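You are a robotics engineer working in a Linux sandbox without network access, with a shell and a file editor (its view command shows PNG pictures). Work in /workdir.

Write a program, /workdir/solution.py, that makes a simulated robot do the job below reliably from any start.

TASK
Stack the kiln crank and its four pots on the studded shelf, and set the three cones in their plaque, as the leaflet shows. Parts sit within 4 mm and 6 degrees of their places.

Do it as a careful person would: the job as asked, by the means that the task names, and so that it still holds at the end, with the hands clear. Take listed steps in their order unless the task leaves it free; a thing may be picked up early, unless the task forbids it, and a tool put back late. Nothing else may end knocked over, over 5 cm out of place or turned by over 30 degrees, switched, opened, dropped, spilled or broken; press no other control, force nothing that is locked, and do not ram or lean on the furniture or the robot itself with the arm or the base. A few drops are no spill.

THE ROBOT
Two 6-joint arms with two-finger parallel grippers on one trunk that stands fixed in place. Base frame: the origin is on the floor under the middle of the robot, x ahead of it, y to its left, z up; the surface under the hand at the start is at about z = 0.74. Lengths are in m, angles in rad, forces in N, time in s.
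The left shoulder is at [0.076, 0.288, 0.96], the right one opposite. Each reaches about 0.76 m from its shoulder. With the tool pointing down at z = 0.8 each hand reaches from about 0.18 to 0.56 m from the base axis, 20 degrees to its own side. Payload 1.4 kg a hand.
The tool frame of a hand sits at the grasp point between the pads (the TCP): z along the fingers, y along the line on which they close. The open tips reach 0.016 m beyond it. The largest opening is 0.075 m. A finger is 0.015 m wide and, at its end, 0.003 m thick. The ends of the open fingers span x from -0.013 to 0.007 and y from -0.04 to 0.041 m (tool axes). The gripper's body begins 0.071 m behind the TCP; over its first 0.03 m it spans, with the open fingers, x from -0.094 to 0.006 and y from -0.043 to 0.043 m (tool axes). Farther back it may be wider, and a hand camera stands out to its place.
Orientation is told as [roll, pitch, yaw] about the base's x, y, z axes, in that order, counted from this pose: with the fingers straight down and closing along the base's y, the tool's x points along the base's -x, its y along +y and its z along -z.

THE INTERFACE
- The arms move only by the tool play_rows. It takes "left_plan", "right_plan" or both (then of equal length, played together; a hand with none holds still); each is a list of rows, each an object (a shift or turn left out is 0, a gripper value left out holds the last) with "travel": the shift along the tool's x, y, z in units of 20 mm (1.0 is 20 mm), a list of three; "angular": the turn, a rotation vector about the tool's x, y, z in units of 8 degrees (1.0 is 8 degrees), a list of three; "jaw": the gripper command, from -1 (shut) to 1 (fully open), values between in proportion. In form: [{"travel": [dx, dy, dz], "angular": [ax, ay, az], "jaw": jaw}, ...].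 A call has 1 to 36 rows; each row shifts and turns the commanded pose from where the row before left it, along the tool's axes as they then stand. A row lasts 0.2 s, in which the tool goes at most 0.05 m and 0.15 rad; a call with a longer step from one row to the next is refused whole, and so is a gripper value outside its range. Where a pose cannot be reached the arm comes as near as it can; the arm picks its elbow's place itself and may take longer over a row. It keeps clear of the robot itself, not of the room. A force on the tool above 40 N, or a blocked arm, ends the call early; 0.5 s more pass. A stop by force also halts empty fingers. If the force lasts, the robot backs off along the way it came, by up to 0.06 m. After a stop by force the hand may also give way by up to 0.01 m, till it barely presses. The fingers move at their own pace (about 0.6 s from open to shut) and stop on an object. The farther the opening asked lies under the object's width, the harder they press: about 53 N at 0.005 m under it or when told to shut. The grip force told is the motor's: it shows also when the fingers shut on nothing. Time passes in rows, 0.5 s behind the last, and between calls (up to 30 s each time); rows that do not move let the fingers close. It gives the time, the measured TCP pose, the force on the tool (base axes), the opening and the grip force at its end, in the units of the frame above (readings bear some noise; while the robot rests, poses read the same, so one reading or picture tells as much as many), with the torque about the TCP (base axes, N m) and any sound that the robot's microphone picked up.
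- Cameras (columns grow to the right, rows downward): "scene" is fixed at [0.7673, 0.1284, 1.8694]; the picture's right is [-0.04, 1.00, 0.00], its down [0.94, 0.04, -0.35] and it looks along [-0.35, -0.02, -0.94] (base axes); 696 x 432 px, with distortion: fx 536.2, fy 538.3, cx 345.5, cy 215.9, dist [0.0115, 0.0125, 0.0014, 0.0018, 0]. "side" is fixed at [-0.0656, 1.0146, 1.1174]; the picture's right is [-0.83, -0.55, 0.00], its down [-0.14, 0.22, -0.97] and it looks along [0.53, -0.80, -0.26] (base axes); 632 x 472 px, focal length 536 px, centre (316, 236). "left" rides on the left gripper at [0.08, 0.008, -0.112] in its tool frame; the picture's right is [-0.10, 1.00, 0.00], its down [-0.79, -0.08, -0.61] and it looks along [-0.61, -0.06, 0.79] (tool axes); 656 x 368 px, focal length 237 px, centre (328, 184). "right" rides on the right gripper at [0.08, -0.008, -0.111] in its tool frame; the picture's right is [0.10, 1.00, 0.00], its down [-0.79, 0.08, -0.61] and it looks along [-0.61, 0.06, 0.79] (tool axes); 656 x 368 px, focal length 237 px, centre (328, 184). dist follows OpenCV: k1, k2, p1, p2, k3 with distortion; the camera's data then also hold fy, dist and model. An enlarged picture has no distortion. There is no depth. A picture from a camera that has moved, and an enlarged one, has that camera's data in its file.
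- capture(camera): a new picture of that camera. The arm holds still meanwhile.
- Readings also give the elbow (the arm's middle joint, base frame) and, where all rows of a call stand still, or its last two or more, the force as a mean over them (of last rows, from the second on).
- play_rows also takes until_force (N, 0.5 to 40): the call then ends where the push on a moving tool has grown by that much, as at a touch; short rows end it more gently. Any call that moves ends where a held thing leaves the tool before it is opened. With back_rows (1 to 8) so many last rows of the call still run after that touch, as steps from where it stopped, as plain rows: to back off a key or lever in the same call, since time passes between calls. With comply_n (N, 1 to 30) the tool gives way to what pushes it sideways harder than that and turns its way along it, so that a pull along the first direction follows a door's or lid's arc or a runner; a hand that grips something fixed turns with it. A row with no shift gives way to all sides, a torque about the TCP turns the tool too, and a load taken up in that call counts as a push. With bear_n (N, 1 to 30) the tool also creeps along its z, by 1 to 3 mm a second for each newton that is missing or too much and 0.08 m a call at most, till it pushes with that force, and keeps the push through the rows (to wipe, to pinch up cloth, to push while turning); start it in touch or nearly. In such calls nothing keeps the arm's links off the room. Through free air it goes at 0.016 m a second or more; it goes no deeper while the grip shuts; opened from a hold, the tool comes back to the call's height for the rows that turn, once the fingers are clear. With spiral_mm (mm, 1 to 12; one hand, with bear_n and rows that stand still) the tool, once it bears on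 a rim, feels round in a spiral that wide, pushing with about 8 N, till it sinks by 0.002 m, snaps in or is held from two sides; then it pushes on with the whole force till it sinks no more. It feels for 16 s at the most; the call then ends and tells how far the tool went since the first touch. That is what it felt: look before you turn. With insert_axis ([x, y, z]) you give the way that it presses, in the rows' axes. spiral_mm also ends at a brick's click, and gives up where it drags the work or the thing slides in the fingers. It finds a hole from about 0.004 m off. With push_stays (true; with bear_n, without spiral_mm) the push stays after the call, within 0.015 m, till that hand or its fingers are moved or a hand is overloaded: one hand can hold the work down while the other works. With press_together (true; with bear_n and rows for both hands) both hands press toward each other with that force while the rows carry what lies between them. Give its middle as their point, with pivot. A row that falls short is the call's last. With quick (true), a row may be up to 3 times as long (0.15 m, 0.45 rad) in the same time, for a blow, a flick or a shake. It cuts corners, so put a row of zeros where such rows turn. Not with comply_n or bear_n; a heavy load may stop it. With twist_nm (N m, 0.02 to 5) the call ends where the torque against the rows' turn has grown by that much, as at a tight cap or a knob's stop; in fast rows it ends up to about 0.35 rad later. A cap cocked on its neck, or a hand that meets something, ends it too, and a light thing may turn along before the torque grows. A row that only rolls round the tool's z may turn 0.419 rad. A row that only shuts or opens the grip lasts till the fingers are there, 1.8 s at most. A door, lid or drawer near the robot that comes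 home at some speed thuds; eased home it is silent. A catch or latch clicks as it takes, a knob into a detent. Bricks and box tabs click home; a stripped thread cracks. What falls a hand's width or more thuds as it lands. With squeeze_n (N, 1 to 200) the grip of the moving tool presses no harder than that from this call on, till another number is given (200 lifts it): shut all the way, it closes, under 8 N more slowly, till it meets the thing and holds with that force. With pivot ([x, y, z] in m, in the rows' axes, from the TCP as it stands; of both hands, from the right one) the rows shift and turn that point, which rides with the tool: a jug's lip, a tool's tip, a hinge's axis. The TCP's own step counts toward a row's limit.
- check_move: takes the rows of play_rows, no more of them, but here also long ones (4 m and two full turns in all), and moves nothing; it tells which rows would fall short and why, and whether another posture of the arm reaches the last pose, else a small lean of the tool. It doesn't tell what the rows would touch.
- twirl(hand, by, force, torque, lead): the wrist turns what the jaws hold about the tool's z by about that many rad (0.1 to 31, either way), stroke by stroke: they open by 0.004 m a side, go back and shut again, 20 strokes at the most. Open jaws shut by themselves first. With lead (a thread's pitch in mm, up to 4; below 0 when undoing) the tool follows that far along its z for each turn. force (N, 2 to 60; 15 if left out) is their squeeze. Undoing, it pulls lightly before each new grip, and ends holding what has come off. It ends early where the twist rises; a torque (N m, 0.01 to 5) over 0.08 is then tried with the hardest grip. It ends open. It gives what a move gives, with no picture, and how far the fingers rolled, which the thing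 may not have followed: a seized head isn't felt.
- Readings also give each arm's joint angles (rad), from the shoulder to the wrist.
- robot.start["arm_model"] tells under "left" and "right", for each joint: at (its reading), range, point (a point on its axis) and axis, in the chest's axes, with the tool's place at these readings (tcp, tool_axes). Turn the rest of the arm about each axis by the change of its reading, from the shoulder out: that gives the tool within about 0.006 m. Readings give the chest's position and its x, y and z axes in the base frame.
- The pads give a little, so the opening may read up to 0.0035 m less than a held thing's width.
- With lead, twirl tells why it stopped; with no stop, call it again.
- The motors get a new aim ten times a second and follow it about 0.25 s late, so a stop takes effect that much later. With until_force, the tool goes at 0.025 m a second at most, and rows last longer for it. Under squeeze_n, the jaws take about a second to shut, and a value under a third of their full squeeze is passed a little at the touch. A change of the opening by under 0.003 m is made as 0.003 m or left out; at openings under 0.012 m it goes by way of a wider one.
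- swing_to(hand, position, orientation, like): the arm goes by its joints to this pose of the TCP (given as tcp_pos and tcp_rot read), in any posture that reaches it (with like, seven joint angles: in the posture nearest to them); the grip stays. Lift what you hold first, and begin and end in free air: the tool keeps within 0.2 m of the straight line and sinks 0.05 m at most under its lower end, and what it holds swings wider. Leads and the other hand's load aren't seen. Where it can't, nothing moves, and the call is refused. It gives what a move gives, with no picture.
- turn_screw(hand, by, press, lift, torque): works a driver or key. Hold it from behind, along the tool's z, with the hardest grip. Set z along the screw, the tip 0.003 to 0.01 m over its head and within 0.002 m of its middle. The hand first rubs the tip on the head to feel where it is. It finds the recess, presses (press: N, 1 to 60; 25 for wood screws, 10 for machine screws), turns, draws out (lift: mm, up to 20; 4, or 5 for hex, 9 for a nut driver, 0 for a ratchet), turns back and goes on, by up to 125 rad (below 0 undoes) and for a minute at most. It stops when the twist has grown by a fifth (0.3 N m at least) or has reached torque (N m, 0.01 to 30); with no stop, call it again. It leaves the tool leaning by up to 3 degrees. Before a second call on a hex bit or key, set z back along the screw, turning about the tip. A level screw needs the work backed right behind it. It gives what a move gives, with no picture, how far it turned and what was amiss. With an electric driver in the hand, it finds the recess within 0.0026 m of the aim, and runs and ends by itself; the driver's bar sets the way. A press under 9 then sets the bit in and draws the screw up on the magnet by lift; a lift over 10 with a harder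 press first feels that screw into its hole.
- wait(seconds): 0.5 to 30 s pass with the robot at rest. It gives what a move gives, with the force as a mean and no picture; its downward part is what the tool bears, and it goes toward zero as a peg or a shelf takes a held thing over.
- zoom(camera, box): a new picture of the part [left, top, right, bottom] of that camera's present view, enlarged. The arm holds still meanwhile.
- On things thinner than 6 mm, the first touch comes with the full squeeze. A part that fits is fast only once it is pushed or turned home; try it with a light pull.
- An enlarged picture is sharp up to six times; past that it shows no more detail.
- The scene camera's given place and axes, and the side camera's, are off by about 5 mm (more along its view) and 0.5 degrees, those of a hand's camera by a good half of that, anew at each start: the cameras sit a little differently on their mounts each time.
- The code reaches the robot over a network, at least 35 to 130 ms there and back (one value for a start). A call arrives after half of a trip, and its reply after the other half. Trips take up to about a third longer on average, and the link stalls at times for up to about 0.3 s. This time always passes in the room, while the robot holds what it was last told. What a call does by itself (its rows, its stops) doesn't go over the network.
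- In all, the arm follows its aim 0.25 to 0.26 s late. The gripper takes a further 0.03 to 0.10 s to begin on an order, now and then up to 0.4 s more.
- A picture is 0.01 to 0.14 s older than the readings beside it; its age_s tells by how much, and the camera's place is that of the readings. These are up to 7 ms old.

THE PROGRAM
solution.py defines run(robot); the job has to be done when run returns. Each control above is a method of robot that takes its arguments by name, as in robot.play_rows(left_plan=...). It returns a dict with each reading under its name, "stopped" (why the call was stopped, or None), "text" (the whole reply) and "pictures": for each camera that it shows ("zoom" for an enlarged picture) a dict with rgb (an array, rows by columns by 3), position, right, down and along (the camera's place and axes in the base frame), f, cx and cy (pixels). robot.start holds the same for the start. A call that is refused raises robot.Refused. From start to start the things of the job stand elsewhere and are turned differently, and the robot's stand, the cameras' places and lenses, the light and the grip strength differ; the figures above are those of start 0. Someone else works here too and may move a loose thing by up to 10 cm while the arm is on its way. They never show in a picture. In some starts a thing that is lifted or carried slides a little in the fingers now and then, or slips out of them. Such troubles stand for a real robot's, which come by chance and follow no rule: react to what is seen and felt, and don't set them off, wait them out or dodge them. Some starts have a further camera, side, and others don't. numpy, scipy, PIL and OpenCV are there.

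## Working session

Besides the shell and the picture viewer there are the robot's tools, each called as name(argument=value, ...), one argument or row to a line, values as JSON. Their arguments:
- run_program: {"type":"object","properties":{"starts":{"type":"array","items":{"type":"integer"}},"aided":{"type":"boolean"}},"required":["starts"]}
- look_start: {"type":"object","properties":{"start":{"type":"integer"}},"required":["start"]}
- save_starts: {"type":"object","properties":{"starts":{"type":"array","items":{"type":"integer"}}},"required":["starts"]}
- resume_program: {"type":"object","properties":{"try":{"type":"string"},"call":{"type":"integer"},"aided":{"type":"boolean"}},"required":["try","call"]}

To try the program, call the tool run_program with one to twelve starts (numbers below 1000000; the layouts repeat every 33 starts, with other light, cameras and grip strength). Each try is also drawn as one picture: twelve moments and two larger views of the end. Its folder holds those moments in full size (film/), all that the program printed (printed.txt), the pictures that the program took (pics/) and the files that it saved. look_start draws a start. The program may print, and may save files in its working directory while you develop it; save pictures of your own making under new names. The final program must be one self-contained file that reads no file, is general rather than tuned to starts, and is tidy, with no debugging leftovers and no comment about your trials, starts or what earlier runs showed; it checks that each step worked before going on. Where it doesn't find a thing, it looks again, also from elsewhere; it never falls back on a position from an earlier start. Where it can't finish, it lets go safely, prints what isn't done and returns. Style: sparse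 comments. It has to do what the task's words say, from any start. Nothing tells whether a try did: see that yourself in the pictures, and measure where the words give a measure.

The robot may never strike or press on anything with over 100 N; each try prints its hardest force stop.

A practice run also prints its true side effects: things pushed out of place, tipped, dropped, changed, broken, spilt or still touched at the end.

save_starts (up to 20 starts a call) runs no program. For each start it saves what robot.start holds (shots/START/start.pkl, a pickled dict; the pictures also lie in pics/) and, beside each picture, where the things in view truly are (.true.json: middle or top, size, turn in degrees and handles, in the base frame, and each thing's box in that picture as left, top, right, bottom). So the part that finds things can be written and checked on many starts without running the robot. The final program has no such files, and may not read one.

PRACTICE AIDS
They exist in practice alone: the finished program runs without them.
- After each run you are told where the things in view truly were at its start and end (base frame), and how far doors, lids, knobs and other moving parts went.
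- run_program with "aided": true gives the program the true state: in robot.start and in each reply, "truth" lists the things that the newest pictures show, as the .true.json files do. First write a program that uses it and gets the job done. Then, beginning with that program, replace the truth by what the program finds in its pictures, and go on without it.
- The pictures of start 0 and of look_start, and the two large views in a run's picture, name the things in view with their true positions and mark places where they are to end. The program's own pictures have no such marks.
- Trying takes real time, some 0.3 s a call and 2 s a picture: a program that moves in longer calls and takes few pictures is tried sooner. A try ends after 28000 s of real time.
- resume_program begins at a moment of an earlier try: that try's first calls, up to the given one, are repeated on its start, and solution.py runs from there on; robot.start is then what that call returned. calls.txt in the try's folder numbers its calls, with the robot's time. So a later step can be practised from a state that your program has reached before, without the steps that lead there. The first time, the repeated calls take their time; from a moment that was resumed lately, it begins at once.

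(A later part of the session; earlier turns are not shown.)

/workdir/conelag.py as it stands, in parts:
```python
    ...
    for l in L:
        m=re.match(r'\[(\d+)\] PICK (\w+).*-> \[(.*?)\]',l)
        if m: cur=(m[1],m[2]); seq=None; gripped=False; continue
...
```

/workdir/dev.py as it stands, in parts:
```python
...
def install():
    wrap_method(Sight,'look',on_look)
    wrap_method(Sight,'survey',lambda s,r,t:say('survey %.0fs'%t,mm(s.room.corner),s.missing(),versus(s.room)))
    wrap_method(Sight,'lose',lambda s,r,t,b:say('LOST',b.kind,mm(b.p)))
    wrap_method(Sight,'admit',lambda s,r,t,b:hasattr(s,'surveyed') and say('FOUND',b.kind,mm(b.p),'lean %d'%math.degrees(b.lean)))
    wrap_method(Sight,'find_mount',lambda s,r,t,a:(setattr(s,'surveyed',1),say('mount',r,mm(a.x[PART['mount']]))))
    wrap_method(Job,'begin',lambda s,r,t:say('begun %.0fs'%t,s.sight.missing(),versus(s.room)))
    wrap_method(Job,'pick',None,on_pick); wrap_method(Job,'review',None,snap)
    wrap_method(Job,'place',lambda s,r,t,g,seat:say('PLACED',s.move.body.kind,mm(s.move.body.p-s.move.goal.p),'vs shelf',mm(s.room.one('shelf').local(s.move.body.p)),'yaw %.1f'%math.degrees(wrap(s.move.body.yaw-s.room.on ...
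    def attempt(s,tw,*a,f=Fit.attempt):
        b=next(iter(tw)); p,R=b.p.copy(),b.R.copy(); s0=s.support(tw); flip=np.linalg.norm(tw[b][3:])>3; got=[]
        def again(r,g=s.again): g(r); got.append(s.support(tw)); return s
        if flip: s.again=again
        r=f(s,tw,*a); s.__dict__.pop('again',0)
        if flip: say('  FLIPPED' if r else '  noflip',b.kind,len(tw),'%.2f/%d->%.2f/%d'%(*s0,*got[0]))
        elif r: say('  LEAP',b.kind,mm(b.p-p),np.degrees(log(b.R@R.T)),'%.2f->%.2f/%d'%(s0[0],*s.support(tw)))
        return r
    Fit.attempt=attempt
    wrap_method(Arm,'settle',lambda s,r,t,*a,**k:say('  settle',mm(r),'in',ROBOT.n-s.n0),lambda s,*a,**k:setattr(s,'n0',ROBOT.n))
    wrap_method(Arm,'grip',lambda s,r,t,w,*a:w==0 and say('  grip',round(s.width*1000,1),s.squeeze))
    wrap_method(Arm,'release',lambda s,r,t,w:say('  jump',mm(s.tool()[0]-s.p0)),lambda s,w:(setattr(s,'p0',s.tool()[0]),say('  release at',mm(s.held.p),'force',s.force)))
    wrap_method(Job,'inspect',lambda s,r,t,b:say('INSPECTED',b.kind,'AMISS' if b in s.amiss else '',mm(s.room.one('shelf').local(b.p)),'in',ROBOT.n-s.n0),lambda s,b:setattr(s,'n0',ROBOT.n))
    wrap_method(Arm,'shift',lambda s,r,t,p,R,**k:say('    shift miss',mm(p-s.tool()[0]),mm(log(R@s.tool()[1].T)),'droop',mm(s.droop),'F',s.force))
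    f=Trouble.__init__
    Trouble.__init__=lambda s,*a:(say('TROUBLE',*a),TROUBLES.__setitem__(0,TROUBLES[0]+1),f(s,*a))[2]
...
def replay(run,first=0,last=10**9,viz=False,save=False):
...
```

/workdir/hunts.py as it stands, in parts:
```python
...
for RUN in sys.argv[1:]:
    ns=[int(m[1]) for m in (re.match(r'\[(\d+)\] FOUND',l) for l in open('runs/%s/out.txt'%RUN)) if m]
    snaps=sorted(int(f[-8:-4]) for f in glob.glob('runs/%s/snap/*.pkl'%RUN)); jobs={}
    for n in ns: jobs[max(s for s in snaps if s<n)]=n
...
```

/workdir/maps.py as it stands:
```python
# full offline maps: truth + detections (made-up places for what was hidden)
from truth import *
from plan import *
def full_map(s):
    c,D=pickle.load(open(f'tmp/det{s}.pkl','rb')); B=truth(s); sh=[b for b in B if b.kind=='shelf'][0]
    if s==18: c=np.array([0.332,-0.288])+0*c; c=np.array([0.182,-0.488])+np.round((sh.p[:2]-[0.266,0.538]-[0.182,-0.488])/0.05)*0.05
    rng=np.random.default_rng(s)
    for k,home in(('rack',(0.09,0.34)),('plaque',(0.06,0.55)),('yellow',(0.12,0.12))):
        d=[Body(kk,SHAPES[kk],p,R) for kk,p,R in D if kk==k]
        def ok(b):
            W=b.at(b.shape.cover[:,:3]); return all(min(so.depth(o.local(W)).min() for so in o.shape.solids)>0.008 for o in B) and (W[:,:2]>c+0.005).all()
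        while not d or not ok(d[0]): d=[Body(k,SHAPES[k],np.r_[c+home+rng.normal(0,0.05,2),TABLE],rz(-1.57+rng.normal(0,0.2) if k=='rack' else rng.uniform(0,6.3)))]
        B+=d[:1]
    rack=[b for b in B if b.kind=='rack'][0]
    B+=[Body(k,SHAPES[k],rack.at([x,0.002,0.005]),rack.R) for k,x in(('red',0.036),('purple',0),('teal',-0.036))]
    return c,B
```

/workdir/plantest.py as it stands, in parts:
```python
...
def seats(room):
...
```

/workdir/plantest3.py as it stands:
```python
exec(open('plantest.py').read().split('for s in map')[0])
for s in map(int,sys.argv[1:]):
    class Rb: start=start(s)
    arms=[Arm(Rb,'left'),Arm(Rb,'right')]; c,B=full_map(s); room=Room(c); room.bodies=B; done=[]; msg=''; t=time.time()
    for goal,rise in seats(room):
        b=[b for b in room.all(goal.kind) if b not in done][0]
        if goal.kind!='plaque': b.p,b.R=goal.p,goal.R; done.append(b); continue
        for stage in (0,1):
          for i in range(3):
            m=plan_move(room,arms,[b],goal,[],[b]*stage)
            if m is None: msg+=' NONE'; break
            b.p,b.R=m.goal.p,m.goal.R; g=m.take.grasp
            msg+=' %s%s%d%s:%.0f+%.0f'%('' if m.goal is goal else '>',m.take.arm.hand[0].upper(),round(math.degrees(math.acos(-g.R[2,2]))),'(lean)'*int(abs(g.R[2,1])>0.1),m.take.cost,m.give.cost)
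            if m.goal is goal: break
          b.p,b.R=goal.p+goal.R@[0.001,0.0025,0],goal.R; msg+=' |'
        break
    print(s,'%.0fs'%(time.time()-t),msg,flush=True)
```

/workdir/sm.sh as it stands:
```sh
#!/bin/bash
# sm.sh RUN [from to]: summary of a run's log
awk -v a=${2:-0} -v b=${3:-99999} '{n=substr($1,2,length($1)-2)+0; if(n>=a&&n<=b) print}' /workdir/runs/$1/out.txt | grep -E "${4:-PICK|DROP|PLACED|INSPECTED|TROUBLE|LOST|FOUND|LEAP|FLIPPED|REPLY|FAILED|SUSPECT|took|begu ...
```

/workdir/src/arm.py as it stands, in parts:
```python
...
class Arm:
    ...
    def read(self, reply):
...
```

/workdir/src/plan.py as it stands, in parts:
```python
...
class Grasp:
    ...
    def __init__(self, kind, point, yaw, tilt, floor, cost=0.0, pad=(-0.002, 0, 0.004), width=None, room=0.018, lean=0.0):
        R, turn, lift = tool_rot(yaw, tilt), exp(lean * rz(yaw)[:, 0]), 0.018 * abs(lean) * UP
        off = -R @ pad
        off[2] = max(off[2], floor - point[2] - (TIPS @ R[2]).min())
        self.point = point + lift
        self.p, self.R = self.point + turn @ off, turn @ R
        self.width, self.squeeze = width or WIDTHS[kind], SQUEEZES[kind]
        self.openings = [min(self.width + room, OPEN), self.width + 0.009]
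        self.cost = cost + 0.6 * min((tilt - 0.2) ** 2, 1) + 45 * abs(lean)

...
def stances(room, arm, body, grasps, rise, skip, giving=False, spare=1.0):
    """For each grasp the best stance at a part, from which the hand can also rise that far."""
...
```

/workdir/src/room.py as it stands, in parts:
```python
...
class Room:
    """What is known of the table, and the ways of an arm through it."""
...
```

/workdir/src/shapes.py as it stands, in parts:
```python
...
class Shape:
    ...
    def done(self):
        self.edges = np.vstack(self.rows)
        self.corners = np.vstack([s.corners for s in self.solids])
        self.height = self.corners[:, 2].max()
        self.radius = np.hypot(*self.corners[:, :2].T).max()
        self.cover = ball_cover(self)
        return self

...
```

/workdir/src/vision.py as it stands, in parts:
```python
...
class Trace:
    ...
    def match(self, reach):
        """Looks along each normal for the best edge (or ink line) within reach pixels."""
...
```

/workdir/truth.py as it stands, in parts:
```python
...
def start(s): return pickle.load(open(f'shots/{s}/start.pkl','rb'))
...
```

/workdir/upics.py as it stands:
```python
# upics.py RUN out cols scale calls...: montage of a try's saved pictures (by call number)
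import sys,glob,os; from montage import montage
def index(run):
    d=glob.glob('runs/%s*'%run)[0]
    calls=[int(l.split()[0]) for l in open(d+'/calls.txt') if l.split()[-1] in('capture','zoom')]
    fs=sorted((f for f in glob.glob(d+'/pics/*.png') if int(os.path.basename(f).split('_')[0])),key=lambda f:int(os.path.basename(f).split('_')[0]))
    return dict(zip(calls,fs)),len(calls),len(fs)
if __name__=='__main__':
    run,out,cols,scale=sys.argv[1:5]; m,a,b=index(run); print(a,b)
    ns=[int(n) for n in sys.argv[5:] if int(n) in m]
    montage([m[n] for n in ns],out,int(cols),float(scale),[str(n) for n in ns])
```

```bash
cd /workdir && cat > solution.py <<'E'
import sys; sys.path.insert(0,'/workdir')
import exp10
def run(robot): exp10.run(robot,[(20,0.22),(28,-0.22),(35,0.22),(10,-0.22),(41,-0.22),(20,-0.22),(50,0.22)],{},0)
E
```

```text
(no output)
```

run_program(
  starts=[171,49],
  aided=true,
)

```text
start 171: the program ran to its end; ended at 405 s after 266 calls; force stops 0; side effects: none; picture: runs/040_start171/film.png
truly, at the start (base frame, m): studded kiln shelf middle [0.578, 0.09, 0.752], turned 3.0 degrees; blue sake cup middle [0.667, -0.352, 0.768], turned -110.0 degrees; tall crank pillar middle [0.665, -0.206, 0.785], turned 74.0 degrees; tall crank pillar middle [0.614, -0.153, 0.785], turned -44.0 degrees; tall crank pillar middle [0.535, -0.231, 0.785], turned -127.0 degrees; three-armed setter middle [0.461, 0.314, 0.746], turned -88.0 degrees; pink ramekin middle [0.406, -0.298, 0.755], turned -83.0 degrees; short crank pillar middle [0.371, -0.222, 0.77], turned -51.0 degrees; short crank pillar middle [0.532, -0.16, 0.77], turned 45.0 degrees; short crank pillar middle [0.487, -0.387, 0.77], turned 149.0 degrees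; three-armed setter middle [0.655, 0.305, 0.746], turned -86.0 degrees; green ramekin middle [0.581, -0.378, 0.755], turned -82.0 degrees; short crank pillar middle [0.438, 0.011, 0.77], turned -4.0 degrees; short crank pillar middle [0.52, -0.109, 0.77], turned -169.0 degrees; short crank pillar middle [0.614, -0.069, 0.77], turned 131.0 degrees; three-armed setter middle [0.632, 0.494, 0.746], turned -98.0 degrees
truly, at the end (base frame, m): studded kiln shelf middle [0.578, 0.09, 0.752], turned 3.0 degrees; blue sake cup middle [0.667, -0.352, 0.768], turned -110.0 degrees; tall crank pillar middle [0.665, -0.206, 0.785], turned 74.0 degrees; tall crank pillar middle [0.614, -0.153, 0.785], turned -44.0 degrees; tall crank pillar middle [0.535, -0.231, 0.785], turned -127.0 degrees; three-armed setter middle [0.461, 0.314, 0.746], turned -88.0 degrees; pink ramekin middle [0.406, -0.298, 0.755], turned -83.0 degrees; short crank pillar middle [0.371, -0.222, 0.77], turned -51.0 degrees; short crank pillar middle [0.532, -0.16, 0.77], turned 45.0 degrees; short crank pillar middle [0.487, -0.387, 0.77], turned 149.0 degrees; three-armed setter middle [0.655, 0.305, 0.746], turned -86.0 degrees; green ramekin middle [0.581, -0.378, 0.755], turned -82.0 degrees; short crank pillar middle [0.438, 0.011, 0.77], turned -4.0 degrees; short crank pillar middle [0.52, -0.109, 0.77], turned -169.0 degrees; short crank pillar middle [0.614, -0.069, 0.77], turned 131.0 degrees; three-armed setter middle [0.632, 0.494, 0.746], turned -98.0 degrees
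dev abort

start 49: the program ran to its end; ended at 325 s after 191 calls; force stops 0; side effects: none; picture: runs/040_start49/film.png
truly, at the start (base frame, m): studded kiln shelf middle [0.539, 0.159, 0.752], turned -86.0 degrees; blue sake cup middle [0.592, -0.324, 0.768], turned -123.0 degrees; tall crank pillar middle [0.527, 0.021, 0.785], turned 6.0 degrees; tall crank pillar middle [0.305, -0.072, 0.785], turned 27.0 degrees; tall crank pillar middle [0.473, -0.138, 0.785], turned 172.0 degrees; three-armed setter middle [0.412, 0.365, 0.746], turned -89.0 degrees; pink ramekin middle [0.445, -0.324, 0.755], turned -88.0 degrees; short crank pillar middle [0.568, -0.059, 0.77], turned 37.0 degrees; short crank pillar middle [0.474, -0.072, 0.77], turned 68.0 degrees; short crank pillar middle [0.379, -0.298, 0.77], turned 119.0 degrees; three-armed setter middle [0.568, 0.363, 0.746], turned -92.0 degrees; green ramekin middle [0.457, -0.215, 0.755], turned 21.0 degrees; short crank pillar middle [0.608, -0.119, 0.77], turned -34.0 degrees; short crank pillar middle [0.327, -0.259, 0.77], turned -175.0 degrees; short crank pillar middle [0.334, 0.081, 0.77], turned 103.0 degrees; three-armed setter middle [0.428, 0.565, 0.746], turned 154.0 degrees
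truly, at the end (base frame, m): studded kiln shelf middle [0.539, 0.159, 0.752], turned -86.0 degrees; blue sake cup middle [0.592, -0.324, 0.768], turned -123.0 degrees; tall crank pillar middle [0.527, 0.021, 0.785], turned 6.0 degrees; tall crank pillar middle [0.305, -0.072, 0.785], turned 27.0 degrees; tall crank pillar middle [0.473, -0.138, 0.785], turned 172.0 degrees; three-armed setter middle [0.412, 0.365, 0.746], turned -89.0 degrees; pink ramekin middle [0.445, -0.324, 0.755], turned -88.0 degrees; short crank pillar middle [0.568, -0.059, 0.77], turned 37.0 degrees; short crank pillar middle [0.474, -0.072, 0.77], turned 68.0 degrees; short crank pillar middle [0.379, -0.298, 0.77], turned 119.0 degrees; three-armed setter middle [0.568, 0.363, 0.746], turned -92.0 degrees; green ramekin middle [0.457, -0.215, 0.755], turned 21.0 degrees; short crank pillar middle [0.608, -0.119, 0.77], turned -34.0 degrees; short crank pillar middle [0.327, -0.259, 0.77], turned -175.0 degrees; short crank pillar middle [0.334, 0.081, 0.77], turned 103.0 degrees; three-armed setter middle [0.428, 0.565, 0.746], turned 154.0 degrees
dev abort
```

```bash
cd /workdir && for r in 040_start171 040_start49; do ./sm.sh $r 0 999 "EXP|PLACED|TROUBLE|LEAP|FLIPPED|FAILED|SUSP|Error|jump|look.*plaque" | sed 's/look . \[[^]]*\]//'; echo; done
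```

```text
[32]  0.85/2118 plaque [-0.1 -0.7 0. 0. 0. 3.2] 0.84/1010 6s
[36]  0.82/2075 plaque [0.1 -0.1 0. 0. 0. -0. ] 0.82/1028 5s
[41]  0.84/2164 plaque [0.8 -0.1 0.1 -3.2 -4.2 -5.5] 0.82/901 5s
[41] EXP 20 0.22 width 30.6 roll in hand 12.3
[44]  0.79/1761 plaque [0.7 0.4 -0.1 -0.3 -7.4 -5.8] 0.80/777 5s
[47]  0.78/1710 plaque [0.6 0.5 -0. 1.8 -7.6 -5.9] 0.80/867 7s
[51] jump [0. -0. -0.]
[54]  0.85/1863 plaque [-1. 0.1 0. 0. 0. -5.1] 0.89/1010 5s
[54] PLACED plaque [-1.7 1. 0. ] vs shelf [-173.1 31.2 0. ] yaw -48.0 t=214
[58]  0.80/1684 plaque [0.6 -0.6 0. 0. 0. -1.7] 0.77/814 5s
[63]  0.77/1636 plaque [0.4 -0.3 0. 0. 0. 0.3] 0.71/813 4s
[69]  0.75/1929 plaque [-0.4 -0.2 0.1 -3.3 4.2 0.4] 0.71/750 4s
[69] EXP 28 -0.22 width 30.6 roll in hand -12.3
[72] LEAP plaque [0.8 -1.5 -0.1] [-7.1 -6.4 -0.2] 0.44->0.80/548
[72]  0.89/1089 plaque [-0.2 -0.5 0.1 -10.1 0.4 -3.8] 0.80/548 3s
[72] TROUBLE the plaque has slid in the fingers
[77]  0.87/1061 plaque [-0. -0.2 0.1 -3.6 -3.6 -0.7] 0.78/550 3s
[80]  0.87/1021 plaque [-0.2 -0.3 0.1 -4.9 -1.6 -0.8] 0.81/613 3s
[87] jump [0.4 0.3 0.1]
[90]  0.86/1034 plaque [0.2 0.1 0. 0. 0. -3. ] 0.81/708 4s
[90] PLACED plaque [0.1 -0.3 0. ] vs shelf [-88. 451.4 0. ] yaw 42.0 t=291
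[94]  0.85/1099 plaque [0.2 -0.1 0. 0. 0. -0.2] 0.80/796 2s
[98]  0.81/1030 plaque [0.7 0.5 0. 0. 0. 4.1] 0.76/760 2s
[103]  0.86/1174 plaque [-0.5 0.2 0.5 2. -1.8 2.1] 0.80/714 2s
[103] EXP 35 0.22 width 30.6 roll in hand 12.6
[104] TROUBLE the left arm was stopped: stopped in row 7 (left hand): the held thing left the tool; the commanded pose is now the measured one
[112]  0.85/1016 plaque [0.9 0.9 0. 0. 0. -0. ] 0.82/795 2s
[116]  0.79/960 plaque [0.8 0.2 0. 0. 0. 2.5] 0.75/762 2s
[121]  0.86/1075 plaque [-0.6 0.1 -0.4 1.9 -0.9 -0.2] 0.82/723 3s
[121] EXP 35 0.22 width 30.2 roll in hand 12.6
[124] LEAP plaque [1.3 1. -0.3] [4.7 -5.4 -0.1] 0.52->0.65/535
[124]  0.73/1933 plaque [-0.2 0.6 -0.5 17. 11. 6.4] 0.65/535 4s
[124] TROUBLE the plaque has slid in the fingers
[129]  0.72/1924 plaque [0. -0. -0.1 4.4 -0.6 0.5] 0.67/540 3s
[132]  0.77/1676 plaque [0.1 -0.1 -0.1 4.4 -1.6 1.3] 0.67/607 3s
[138]  0.73/1694 plaque [0.1 -0.1 -0.1 4.8 -1.4 1. ] 0.67/605 3s
[142] jump [0.3 0.2 0. ]
[145]  0.79/1877 plaque [-0.6 0.8 0. 0. 0. 1.8] 0.78/787 3s
[145] PLACED plaque [-0.4 -0.4 0. ] vs shelf [-173.4 -7.6 0. ] yaw -47.8 t=423
[149]  0.81/1436 plaque [-0.9 1. 0. 0. 0. 0.5] 0.80/781 3s
[153]  0.79/1413 plaque [0. -0.3 0. 0. 0. -0.7] 0.77/836 2s
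[158]  0.79/1583 plaque [0.2 -0.9 0.3 -9.7 -1.7 11.2] 0.76/751 2s
[158] EXP 10 -0.22 width 31.0 roll in hand -12.3
[161]  0.88/1232 plaque [0.9 0.1 0.4 -2.1 -10.2 12.3] 0.81/679 2s
[164]  0.86/1126 plaque [0.8 0. 0.4 -4.9 -8.9 11.1] 0.80/724 2s
[169] jump [0.7 -0.4 -0.4]
[172]  0.92/1082 plaque [-0.1 -0.7 0. 0. 0. -2.2] 0.89/737 2s
[172] PLACED plaque [-0.5 -0.3 0. ] vs shelf [-125. 465.7 0. ] yaw 42.0 t=458
[176]  0.84/1143 plaque [1.9 1.1 0. 0. 0. -0.5] 0.81/790 2s
[180]  0.71/1059 plaque [-0.7 -1.1 0. 0. 0. 1.3] 0.65/769 2s
[185]  0.79/1023 plaque [0.5 -0.2 0.3 -2.6 1.9 6.7] 0.74/711 2s
[185] EXP 41 -0.22 width 30.6 roll in hand -12.6
[188]  0.85/1010 plaque [0.5 -0.2 0.3 -2.9 2. 6.9] 0.77/561 2s
[191]  0.80/1032 plaque [0.5 -0.2 0.3 -3.1 1.7 6.5] 0.75/648 1s
[195] jump [0.4 -0. 0.1]
[198]  0.85/1103 plaque [1. 0.7 0. 0. 0. -0.8] 0.82/797 2s
[198] PLACED plaque [1.9 0.6 0. ] vs shelf [-148.8 442.8 0. ] yaw 41.8 t=483
[202]  0.86/1150 plaque [-1.1 -1.4 0. 0. 0. -0.8] 0.81/823 2s
[206]  0.81/1122 plaque [0.7 0.9 0. 0. 0. 0.6] 0.76/830 2s
[211]  0.86/1267 plaque [0.6 -0.2 0.3 -2.1 -4.7 6.3] 0.78/757 2s
[211] EXP 20 -0.22 width 31.0 roll in hand -12.3
[214]  0.87/1240 plaque [0.5 -0.2 0.3 -0.5 -4.5 6.8] 0.77/648 2s
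[217]  0.86/1198 plaque [0.4 -0.3 0.3 -3.5 -4.3 5.8] 0.78/709 2s
[221] jump [0.2 0.2 -0.1]
[224]  0.87/1218 plaque [-0.7 -0.8 0. 0. 0. -0.4] 0.82/779 2s
[224] PLACED plaque [-0.6 -0.5 0. ] vs shelf [-88.3 451.1 0. ] yaw 42.1 t=509
[228]  0.81/955 plaque [1.9 1.5 0. 0. 0. 1.4] 0.75/670 2s
[232]  0.59/945 plaque [-0.5 -1.1 0. 0. 0. 1.5] 0.46/625 2s
[238]  0.71/995 plaque [-0.4 0.1 0.8 -0.2 1.6 0. ] 0.59/585 2s
[238] EXP 50 0.22 width 30.6 roll in hand 12.5
[241]  0.72/2012 plaque [-0.2 0.6 0.9 1.7 0.2 -2.6] 0.62/489 3s
[244]  0.67/1879 plaque [0.3 -0.1 1.4 -6.4 -9.6 -4. ] 0.54/566 3s
[250]  0.67/1845 plaque [0.3 0.1 1.1 -0.6 -3.7 -1.4] 0.52/554 3s
[258]  0.69/1832 plaque [0.2 0.4 0.9 7. 3.4 1.1] 0.61/551 2s
[263] jump [-1.2 -1.1 -1. ]
[266]  0.68/1963 plaque [0.7 0.2 0. 0. 0. 1. ] 0.58/671 3s
[266] PLACED plaque [2.5 0.1 0. ] vs shelf [-170. -7.3 0. ] yaw -47.4 t=564

[36]  0.81/1482 plaque [-0.1 -0.3 0. 0. 0. 0.1] 0.89/699 5s
[40]  0.75/1433 plaque [0.4 0. 0. 0. 0. -0.9] 0.77/722 6s
[45]  0.76/1664 plaque [0.7 0. -0.3 6.2 1.9 2.8] 0.81/666 8s
[45] EXP 20 0.22 width 30.6 roll in hand 12.5
[48]  0.89/2111 plaque [0.2 0.4 -0.8 5.1 8. -6. ] 0.81/592 4s
[51]  0.89/2134 plaque [-0.1 0.4 -0.7 7.9 8.9 -6.5] 0.81/628 3s
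[55] jump [0. 0. 0.]
[58]  0.89/2220 plaque [-0.6 1.1 0. 0. 0. 1.4] 0.85/784 5s
[58] PLACED plaque [-0.6 0.6 0. ] vs shelf [-282.5 -101.9 0. ] yaw -93.6 t=227
[62]  0.86/2616 plaque [0.2 -0.2 0. 0. 0. 0.9] 0.81/1039 15s
[66]  0.80/2726 plaque [-0.2 0. 0. 0. 0. 1.4] 0.69/1030 7s
[71] LEAP plaque [0.9 -1.1 -0.4] [-4.4 0.1 -0.3] 0.62->0.82/833
[71]  0.87/2396 plaque [0.8 -0.3 -0.3 2.5 1.6 -4.6] 0.82/833 3s
[71] EXP 28 -0.22 width 30.1 roll in hand -7.6
[74]  0.85/2518 plaque [0.3 -0.1 -0.1 -0.9 0.1 -0.2] 0.80/688 5s
[77]  0.83/2206 plaque [0.1 0. -0. 3.9 -0.9 0.6] 0.81/793 3s
[81] jump [1.4 -0.5 0. ]
[84]  0.85/2529 plaque [-0.9 -0.2 0. 0. 0. 2.8] 0.79/1053 4s
[84] PLACED plaque [-1. -0.5 0. ] vs shelf [-77.8 -202.4 0. ] yaw -94.3 t=301
[88]  0.86/2326 plaque [0.4 0. 0. 0. 0. 0.7] 0.78/771 3s
[92]  0.84/2025 plaque [0.8 -0.1 0. 0. 0. -2.3] 0.79/691 3s
[98]  0.84/2534 plaque [0.7 0.3 -0.3 0.3 -5.1 0.8] 0.81/657 3s
[98] EXP 35 0.22 width 30.1 roll in hand 12.6
[101]  0.86/1107 plaque [0.5 0.3 -0.3 -0.2 -3.3 0. ] 0.76/546 2s
[104]  0.87/1237 plaque [0.4 0.3 -0.2 1.2 -3.1 0.1] 0.77/616 2s
[109] jump [-0. 0. 0.]
[112]  0.91/1316 plaque [-1.2 0.5 0. 0. 0. 3.9] 0.87/788 2s
[112] PLACED plaque [-0.6 0.6 0. ] vs shelf [-270.2 76.9 0. ] yaw -94.3 t=356
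[112] EXP no move 10 -0.22
[116]  0.86/1484 plaque [-0.5 0.1 0. 0. 0. -0.3] 0.83/1026 3s
[120]  0.75/1350 plaque [-0.4 0.2 0. 0. 0. 0.8] 0.70/961 3s
[125]  0.78/1181 plaque [0.5 -0.5 0.8 -2. 9.4 2.2] 0.71/811 2s
[125] EXP 41 -0.22 width 30.6 roll in hand -12.5
[128]  0.80/2730 plaque [0.5 -0.4 0.7 -2.1 10.1 2.3] 0.70/637 21s
[131]  0.72/2359 plaque [0.5 -0.5 0.7 -2.9 9.4 2.1] 0.68/739 2s
[135] jump [0.1 0. -1.3]
[138]  0.83/2664 plaque [1.3 -0.4 0. 0. 0. 0.2] 0.80/1009 3s
[138] PLACED plaque [1.9 -0.7 0. ] vs shelf [-77.4 -198.4 0. ] yaw -94.5 t=422
[142]  0.86/2556 plaque [-1.1 0.2 0. 0. 0. 2.8] 0.80/988 3s
[146]  0.83/2413 plaque [0.4 0. 0. 0. 0. -1.8] 0.74/1058 3s
[151]  0.81/2506 plaque [0.3 -0.7 -0.9 -11.3 3.5 4.9] 0.70/871 3s
[151] EXP 20 -0.22 width 30.1 roll in hand -12.0
[154]  0.84/2478 plaque [0.3 -0.6 -0.9 -10.4 4.7 5.1] 0.73/742 3s
[157]  0.82/2303 plaque [0.5 -0.6 -0.8 -11.3 -10. 10.3] 0.71/835 3s
[162] jump [-1.2 0.5 -1.7]
[165]  0.85/2454 plaque [-1.4 -0.4 0. 0. 0. 0.9] 0.78/986 3s
[165] PLACED plaque [-0.6 -0.6 0. ] vs shelf [-51.8 -204.4 0. ] yaw -94.0 t=461
[169]  0.77/2306 plaque [2. 0. 0. 0. 0. -3.4] 0.76/732 3s
[173]  0.68/2176 plaque [-1.4 -0.3 0. 0. 0. 1.1] 0.57/652 3s
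[178]  0.69/2420 plaque [0.6 0.3 1.4 4.5 -16.4 -8.7] 0.58/599 3s
[178] EXP 50 0.22 width 30.7 roll in hand 12.3
[181]  0.80/1044 plaque [0.3 0.1 1.6 1.7 -17.7 -10.3] 0.64/498 2s
[184]  0.69/949 plaque [0.6 0.1 1.8 1.5 -23.5 -12.1] 0.60/570 2s
[188] jump [0.2 -0. 0.2]
[191]  0.83/1112 plaque [-1.2 0.6 0. 0. 0. 14.5] 0.77/755 2s
[191] PLACED plaque [-0.7 1.1 0. ] vs shelf [-270.9 77. 0. ] yaw -93.5 t=495
```

```bash
cd /workdir && sed -i 's/ + 45 \* abs(lean)/ + 80 * abs(lean)/' src/plan.py && (python plantest3.py $(seq 0 16) > tmp/p1.txt 2>&1 & python plantest3.py $(seq 17 32) > tmp/p2.txt 2>&1; wait); cat tmp/p1.txt tmp/p2.txt | tr '\n' ';'; echo
cat > heldre.py <<'E'
# replays the held stretch of each pick of some kinds in old runs; prints leaps and supports
import dev,glob,re,sys,io,contextlib; from dev import *
ls=dev.load_snap
def load_snap(run,n):
    job,k=ls(run,n)
    for g in (job.move.take.grasp,) if job and job.move else ():
        if not hasattr(g,'p'): g.p,g.R=g.poses[0]
    return job,k
dev.load_snap=load_snap
kinds=sys.argv[1].split(',')
for run in sys.argv[2:]:
    L=open('runs/%s/out.txt'%run).read().split('\n'); snaps=[int(s[-8:-4]) for s in sorted(glob.glob('runs/%s/snap/*.pkl'%run))]
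    for l in L:
        m=re.match(r'\[(\d+)\] PICK (\w+)',l)
        if m and m[2] in kinds:
            a=[s for s in snaps if s>int(m[1])]
            if len(a)<2: continue
            o=io.StringIO()
            with contextlib.redirect_stdout(o):
                try: dev.replay(run,a[0],a[1])
                except Exception as e: print('EXC',repr(e))
            t=o.getvalue().split('release at')[0]
            print(run,a[0],m[2],re.findall(m[2]+r' \[[^\]]*\] ([\d.]+)/',t),re.findall(r'(LEAP.*|TROUBLE.*|EXC.*)',t),flush=True)
E
ls -d runs/02[48]* runs/030* | tr '\n' ' '
```

```text
0 2s  >L0:0+0 L30:0+8 | L40:9+4 |;1 0s  L30:1+7 | L40:9+4 |;2 1s  R54:0+13 | R40:9+5 |;3 0s  L20:1+9 | L40:9+4 |;4 0s  L30:0+7 | L40:9+4 |;5 1s  >L0:0+0 L30:0+7 | L40:8+4 |;6 1s  >L10:0+0 L46:1+6 | L59:8+4 |;7 0s  L24(lean):0+7 | L40:9+4 |;8 1s  >R20:0+0 L30:2+7 | L40:9+4 |;9 0s  >R41:0+0 L30:0+7 | L40:9+4 |;10 1s  L54:0+10 | L40:9+4 |;11 1s  >L10:0+0 L30:0+7 | L40:9+4 |;12 0s  L30:0+7 | L40:9+4 |;13 1s  L30:1+9 | L40:9+5 |;14 1s  >L10:0+0 L30:0+7 | L40:9+4 |;15 1s  >L10:0+0 L20:0+9 | L40:9+4 |;16 1s  >L0:0+0 L30:0+8 | L40:9+4 |;17 0s  L10:0+8 | L40:9+5 |;18 0s  >L10:0+0 L30:0+7 | L40:9+4 |;19 0s  L20:0+3 | L20:5+3 |;20 0s  L20:0+8 | L40:9+4 |;21 1s  L30:0+10 | L40:9+4 |;22 0s  L30:0+7 | L40:9+5 |;23 0s  L30:1+8 | L40:9+4 |;24 2s  >L0:0+0 L30:0+7 | L40:9+4 |;25 0s  L30:0+7 | L40:9+4 |;26 1s  >L16(lean):1+0 L30:0+7 | L40:9+4 |;27 1s  >L0:0+0 L30:0+8 | L40:9+4 |;28 0s  L30:1+8 | L40:9+4 |;29 1s  >L0:0+0 L30:0+7 | L40:9+4 |;30 2s  >L10:0+0 L30:0+7 | L40:9+4 |;31 0s  L30:2+7 | L40:9+4 |;32 1s  L30:1+10 | L40:9+4 |;
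runs/024_start11 runs/024_start12 runs/024_start14 runs/024_start15 runs/024_start16 runs/024_start17 runs/024_start18 runs/024_start20 runs/024_start21 runs/024_start22 runs/028_start25 runs/028_start26 runs/028_start27 runs/028_start28 runs/028_start29 runs/028_start30 runs/030_start14 runs/030_start16 runs/030_start25 runs/030_start29 runs/030_start30 runs/030_start31 runs/030_start32 runs/030_start6 
```

```bash
cd /workdir && cat > /tmp/l7.py <<'E'
import os; os.chdir('/workdir'); import sys; sys.path.insert(0,'/workdir')
exec(open('plantest.py').read().split('for s in map')[0])
for s in (7,2,10):
    class Rb: start=start(s)
    arms=[Arm(Rb,'left'),Arm(Rb,'right')]; c,B=full_map(s); room=Room(c); room.bodies=B; done=[]
    for goal,rise in seats(room):
        b=[b for b in room.all(goal.kind) if b not in done][0]
        if goal.kind!='plaque': b.p,b.R=goal.p,goal.R; done.append(b); continue
        print(s,b.p,math.degrees(b.yaw),goal.p)
        for a in arms:
            gv=stances(room,a,goal,GRASPS['plaque'],RISE,[],True); tk=stances(room,a,b,GRASPS['plaque'],0.03,[b])
            for lean in (0,1):
                f=lambda D:sorted((round(s.cost,1),round(g.cost,1),round(math.degrees(math.acos(-g.R[2,2]))),g in tk and round(tk[g].cost,1)) for g,s in D.items() if (abs(g.R[2,1])>0.1)==lean)[:4]
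                print(' ',a.hand,lean,f(gv),len(tk))
        break
E
python /tmp/l7.py | sed 's/np.float64//g'; grep "PICK plaque" runs/01[78]_start7/out.txt; python upics.py 036_start139 tmp/a.png 4 0.6 $(awk '$4=="capture" && $1>590 && $1<680{print $1}' runs/036_start139/calls.txt)
```

```text
7 [0.2083 0.0654 0.74  ] 98.6246948260232 [0.3597 0.1174 0.756 ]
  left 0 [((4.4), (2.4), 40, False), ((6.6), (0.3), 30, False), ((6.8), (0.8), 30, False), ((7.2), (1.0), 40, False)] 30
  left 1 [((2.4), (18.1), 13, False), ((2.4), (19.6), 13, False), ((2.5), (17.6), 24, False), ((2.5), (17.7), 30, False)] 30
  right 0 [((10.3), (2.4), 59, False)] 28
  right 1 [((2.3), (17.6), 24, False), ((2.3), (17.7), 30, False), ((2.3), (18.1), 24, False), ((2.3), (18.1), 24, False)] 28
2 [0.3993 0.0957 0.74  ] -121.08659843881716 [0.5029 0.0454 0.756 ]
  left 0 [((5.1), (2.4), 40, False), ((8.2), (1.0), 40, False), ((10.6), (2.4), 59, False), ((12.4), (2.3), 54, False)] 251
  left 1 [((2.4), (17.7), 30, (0.5)), ((2.4), (18.1), 24, (0.4)), ((2.4), (18.1), 30, (0.5)), ((2.4), (19.6), 24, (0.4))] 251
  right 0 [((5.5), (2.4), 40, False), ((8.6), (1.0), 40, False), ((10.6), (2.4), 59, False), ((13.3), (2.3), 54, (0.0))] 113
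  right 1 [((2.4), (17.7), 30, (0.0)), ((2.4), (18.1), 24, (0.0)), ((2.4), (18.1), 30, (0.0)), ((2.4), (19.6), 24, (0.0))] 113
10 [0.3697 0.1395 0.74  ] -46.3467722762238 [0.4617 0.104  0.756 ]
  left 0 [((4.5), (2.4), 40, False), ((7.2), (1.0), 40, False), ((9.0), (2.3), 30, False), ((9.5), (2.0), 10, False)] 134
  left 1 [((2.4), (19.6), 13, (0.0)), ((2.5), (19.6), 30, (0.0)), ((2.6), (17.8), 24, False), ((2.6), (18.3), 24, False)] 134
  right 0 [((10.4), (2.4), 59, False)] 75
  right 1 [((2.3), (19.6), 24, (0.3)), ((2.4), (17.7), 30, (0.4)), ((2.4), (17.7), 37, (0.4)), ((2.4), (18.1), 24, (0.3))] 75
runs/018_start7/out.txt:[584] PICK plaque left [209.   59.3 740. ] -> [360.2 108.8 756. ] tilt 30 pt [-28.   0.   9.] cost 2.0+8.9
302 302
```

```bash
cd /workdir && (python heldre.py plaque 024_start11 024_start12 024_start14 024_start15 024_start16 024_start17 024_start18 024_start20 > tmp/h1.txt 2>&1 & python heldre.py plaque 024_start21 024_start22 028_start25 028_start27 028_start28 030_start16 030_start25 030_start31 030_start6 > tmp/h2.txt 2>&1; wait); cat tmp/h1.txt tmp/h2.txt | cut -c1-220
```

```text
024_start11 604 plaque ['0.78', '0.77'] []
024_start11 631 plaque ['0.78', '0.79'] []
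024_start12 665 plaque ['0.80', '0.77', '0.82'] []
024_start14 695 plaque ['0.87', '0.88'] []
024_start15 559 plaque ['0.88', '0.85'] []
024_start15 587 plaque ['0.69', '0.69', '0.63'] []
024_start17 565 plaque ['0.87', '0.86'] []
024_start17 592 plaque ['0.89', '0.85'] []
024_start18 623 plaque ['0.83', '0.79'] []
024_start20 568 plaque ['0.83', '0.81'] []
024_start20 597 plaque ['0.82', '0.86'] []
024_start21 663 plaque ['0.74', '0.69'] []
024_start22 581 plaque ['0.79', '0.75'] []
028_start27 653 plaque ['0.86', '0.88'] []
028_start27 680 plaque ['0.69', '0.79'] []
028_start28 666 plaque ['0.74', '0.76'] []
028_start28 695 plaque ['0.79', '0.81'] []
030_start16 722 plaque ['0.80', '0.85'] []
030_start16 750 plaque ['0.81', '0.85'] []
030_start25 617 plaque ['0.82', '0.84'] []
030_start31 611 plaque ['0.80', '0.81'] []
030_start6 548 plaque ['0.95'] ['TROUBLE the plaque has shifted']
030_start6 557 plaque ['0.94', '0.77', '0.81'] []
030_start6 573 plaque ['0.82', '0.83'] []
030_start6 596 plaque ['0.94'] ['TROUBLE the plaque has shifted']
030_start6 601 plaque ['0.77', '0.58'] []
030_start6 610 plaque ['0.83'] ['TROUBLE the plaque has shifted']
030_start6 615 plaque ['0.78', '0.79', '0.87'] []
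030_start6 627 plaque [] []
```

```bash
cd /workdir && K=blue,tall,short,setter,pink,green,yellow,red,teal,purple; (timeout 560 python heldre.py $K 024_start12 030_start25 028_start28 > tmp/h1.txt 2>&1 & timeout 560 python heldre.py $K 030_start16 030_start31 024_start14 > tmp/h2.txt 2>&1; wait); cat tmp/h1.txt tmp/h2.txt | wc -l; cat tmp/h1.txt tmp/h2.txt | grep -v '\[\]$' | cut -c1-260
```

```text
136
024_start12 108 tall ['0.84', '0.89'] ['TROUBLE something holds the tall up']
028_start28 155 tall ['0.95'] ['EXC TypeError("\'function\' object is not subscriptable")']
024_start14 726 red ['0.99', '0.97', '0.97', '0.97', '0.96', '0.95', '0.98'] ['TROUBLE the red has slid in the fingers']
024_start14 922 teal [] ["EXC KeyError('left')"]
024_start14 938 teal ['0.89', '0.89', '0.87', '0.87', '0.90', '0.92', '0.89'] ['TROUBLE the teal does not go home']
```

```bash
cd /workdir && python build.py && mkdir -p bak/ctx13b && cp solution.py bak/ctx13b/ && cp -r src bak/ctx13b/ && wc -l solution.py && diff bak/ctx13a/solution.py solution.py
```

```text
dups set()
unused ['run']
long lines 0 lines 2454
2454 solution.py
1402,1404c1402
<     """The tool's pose in a part's frame, with the pad's point put on the part's point.
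< 
<     A hand that leans sideways to take a part rights it between the pads, so it gives it without that lean."""
---
>     """The tool's pose in a part's frame, with the pad's point put on the part's point; the hand may lean sideways."""
1407,1411c1405,1409
<         R, self.point = tool_rot(yaw, tilt), np.array(point, float)
<         p = self.point - R @ pad
<         p[2] = max(p[2], floor - (TIPS @ R[2]).min())
<         turn = exp(lean * rz(yaw)[:, 0])
<         self.poses = [(self.point + turn @ (p - self.point) + 0.018 * abs(lean) * UP, turn @ R), (p, R)]
---
>         R, turn, lift = tool_rot(yaw, tilt), exp(lean * rz(yaw)[:, 0]), 0.018 * abs(lean) * UP
>         off = -R @ pad
>         off[2] = max(off[2], floor - point[2] - (TIPS @ R[2]).min())
>         self.point = point + lift
>         self.p, self.R = self.point + turn @ off, turn @ R
1414c1412
<         self.cost = cost + 0.6 * min((tilt - 0.2) ** 2, 1) + 15 * abs(lean)
---
>         self.cost = cost + 0.6 * min((tilt - 0.2) ** 2, 1) + 80 * abs(lean)
1419c1417
<         grasp.poses = [(-load[0] @ load[1], load[1].T)] * 2
---
>         grasp.p, grasp.R = -load[0] @ load[1], load[1].T
1495c1493
<     places, axes = (np.array([g.poses[giving][k] for g in grasps])[which] for k in (0, 1))
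---
>     places, axes = np.array([g.p for g in grasps])[which], np.array([g.R for g in grasps])[which]
1623c1621,1622
< SLIDES = grid((0.018, 0.001), 0, 0, 0, 0, (0.45, 0.03))
---
> SLIDES = grid((0.032, 0.001), 0, 0, 0, 0, (0.45, 0.03))
> ROLLS = grid((0.006, 0.001), 0, (0.003, 0.001), 0, (0.36, 0.04), (0.09, 0.03))
1872c1871,1873
<         if fit.support([held])[0] < 0.45:
---
>         if held.kind == 'plaque':
>             slid |= fit.leap(held, ROLLS @ ways.T, 0.1)
>         if fit.support([held])[0] < 0.6:
2170c2171
<         arm.centre(rz(take.spin) @ grasp.point, rz(take.spin) @ grasp.poses[1][1][:, 1])
---
>         arm.centre(rz(take.spin) @ grasp.point, take.R[:, 1])
2310c2311
<         """Sets the held part in its place in the leaflet, or else on the table to be taken anew."""
---
>         """Sets the held part in its place in the leaflet, or else on the table to be taken anew, as after a long slide."""
2313c2314,2316
<         home = move.goal if grounded(move.goal) else move.origin
---
>         poor = np.linalg.norm(grasp.p - move.take.p) > 0.012
>         poor &= 2 * np.linalg.norm(body.p - move.origin.p) < np.linalg.norm(body.p - move.goal.p)
>         home = move.goal if grounded(move.goal) and not poor else move.origin
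2322c2325
<             if home is move.origin and goal.kind == body.kind and move.setbacks < 3:
---
>             if home is move.origin and goal.kind == body.kind and move.setbacks < 3 and not poor:
```

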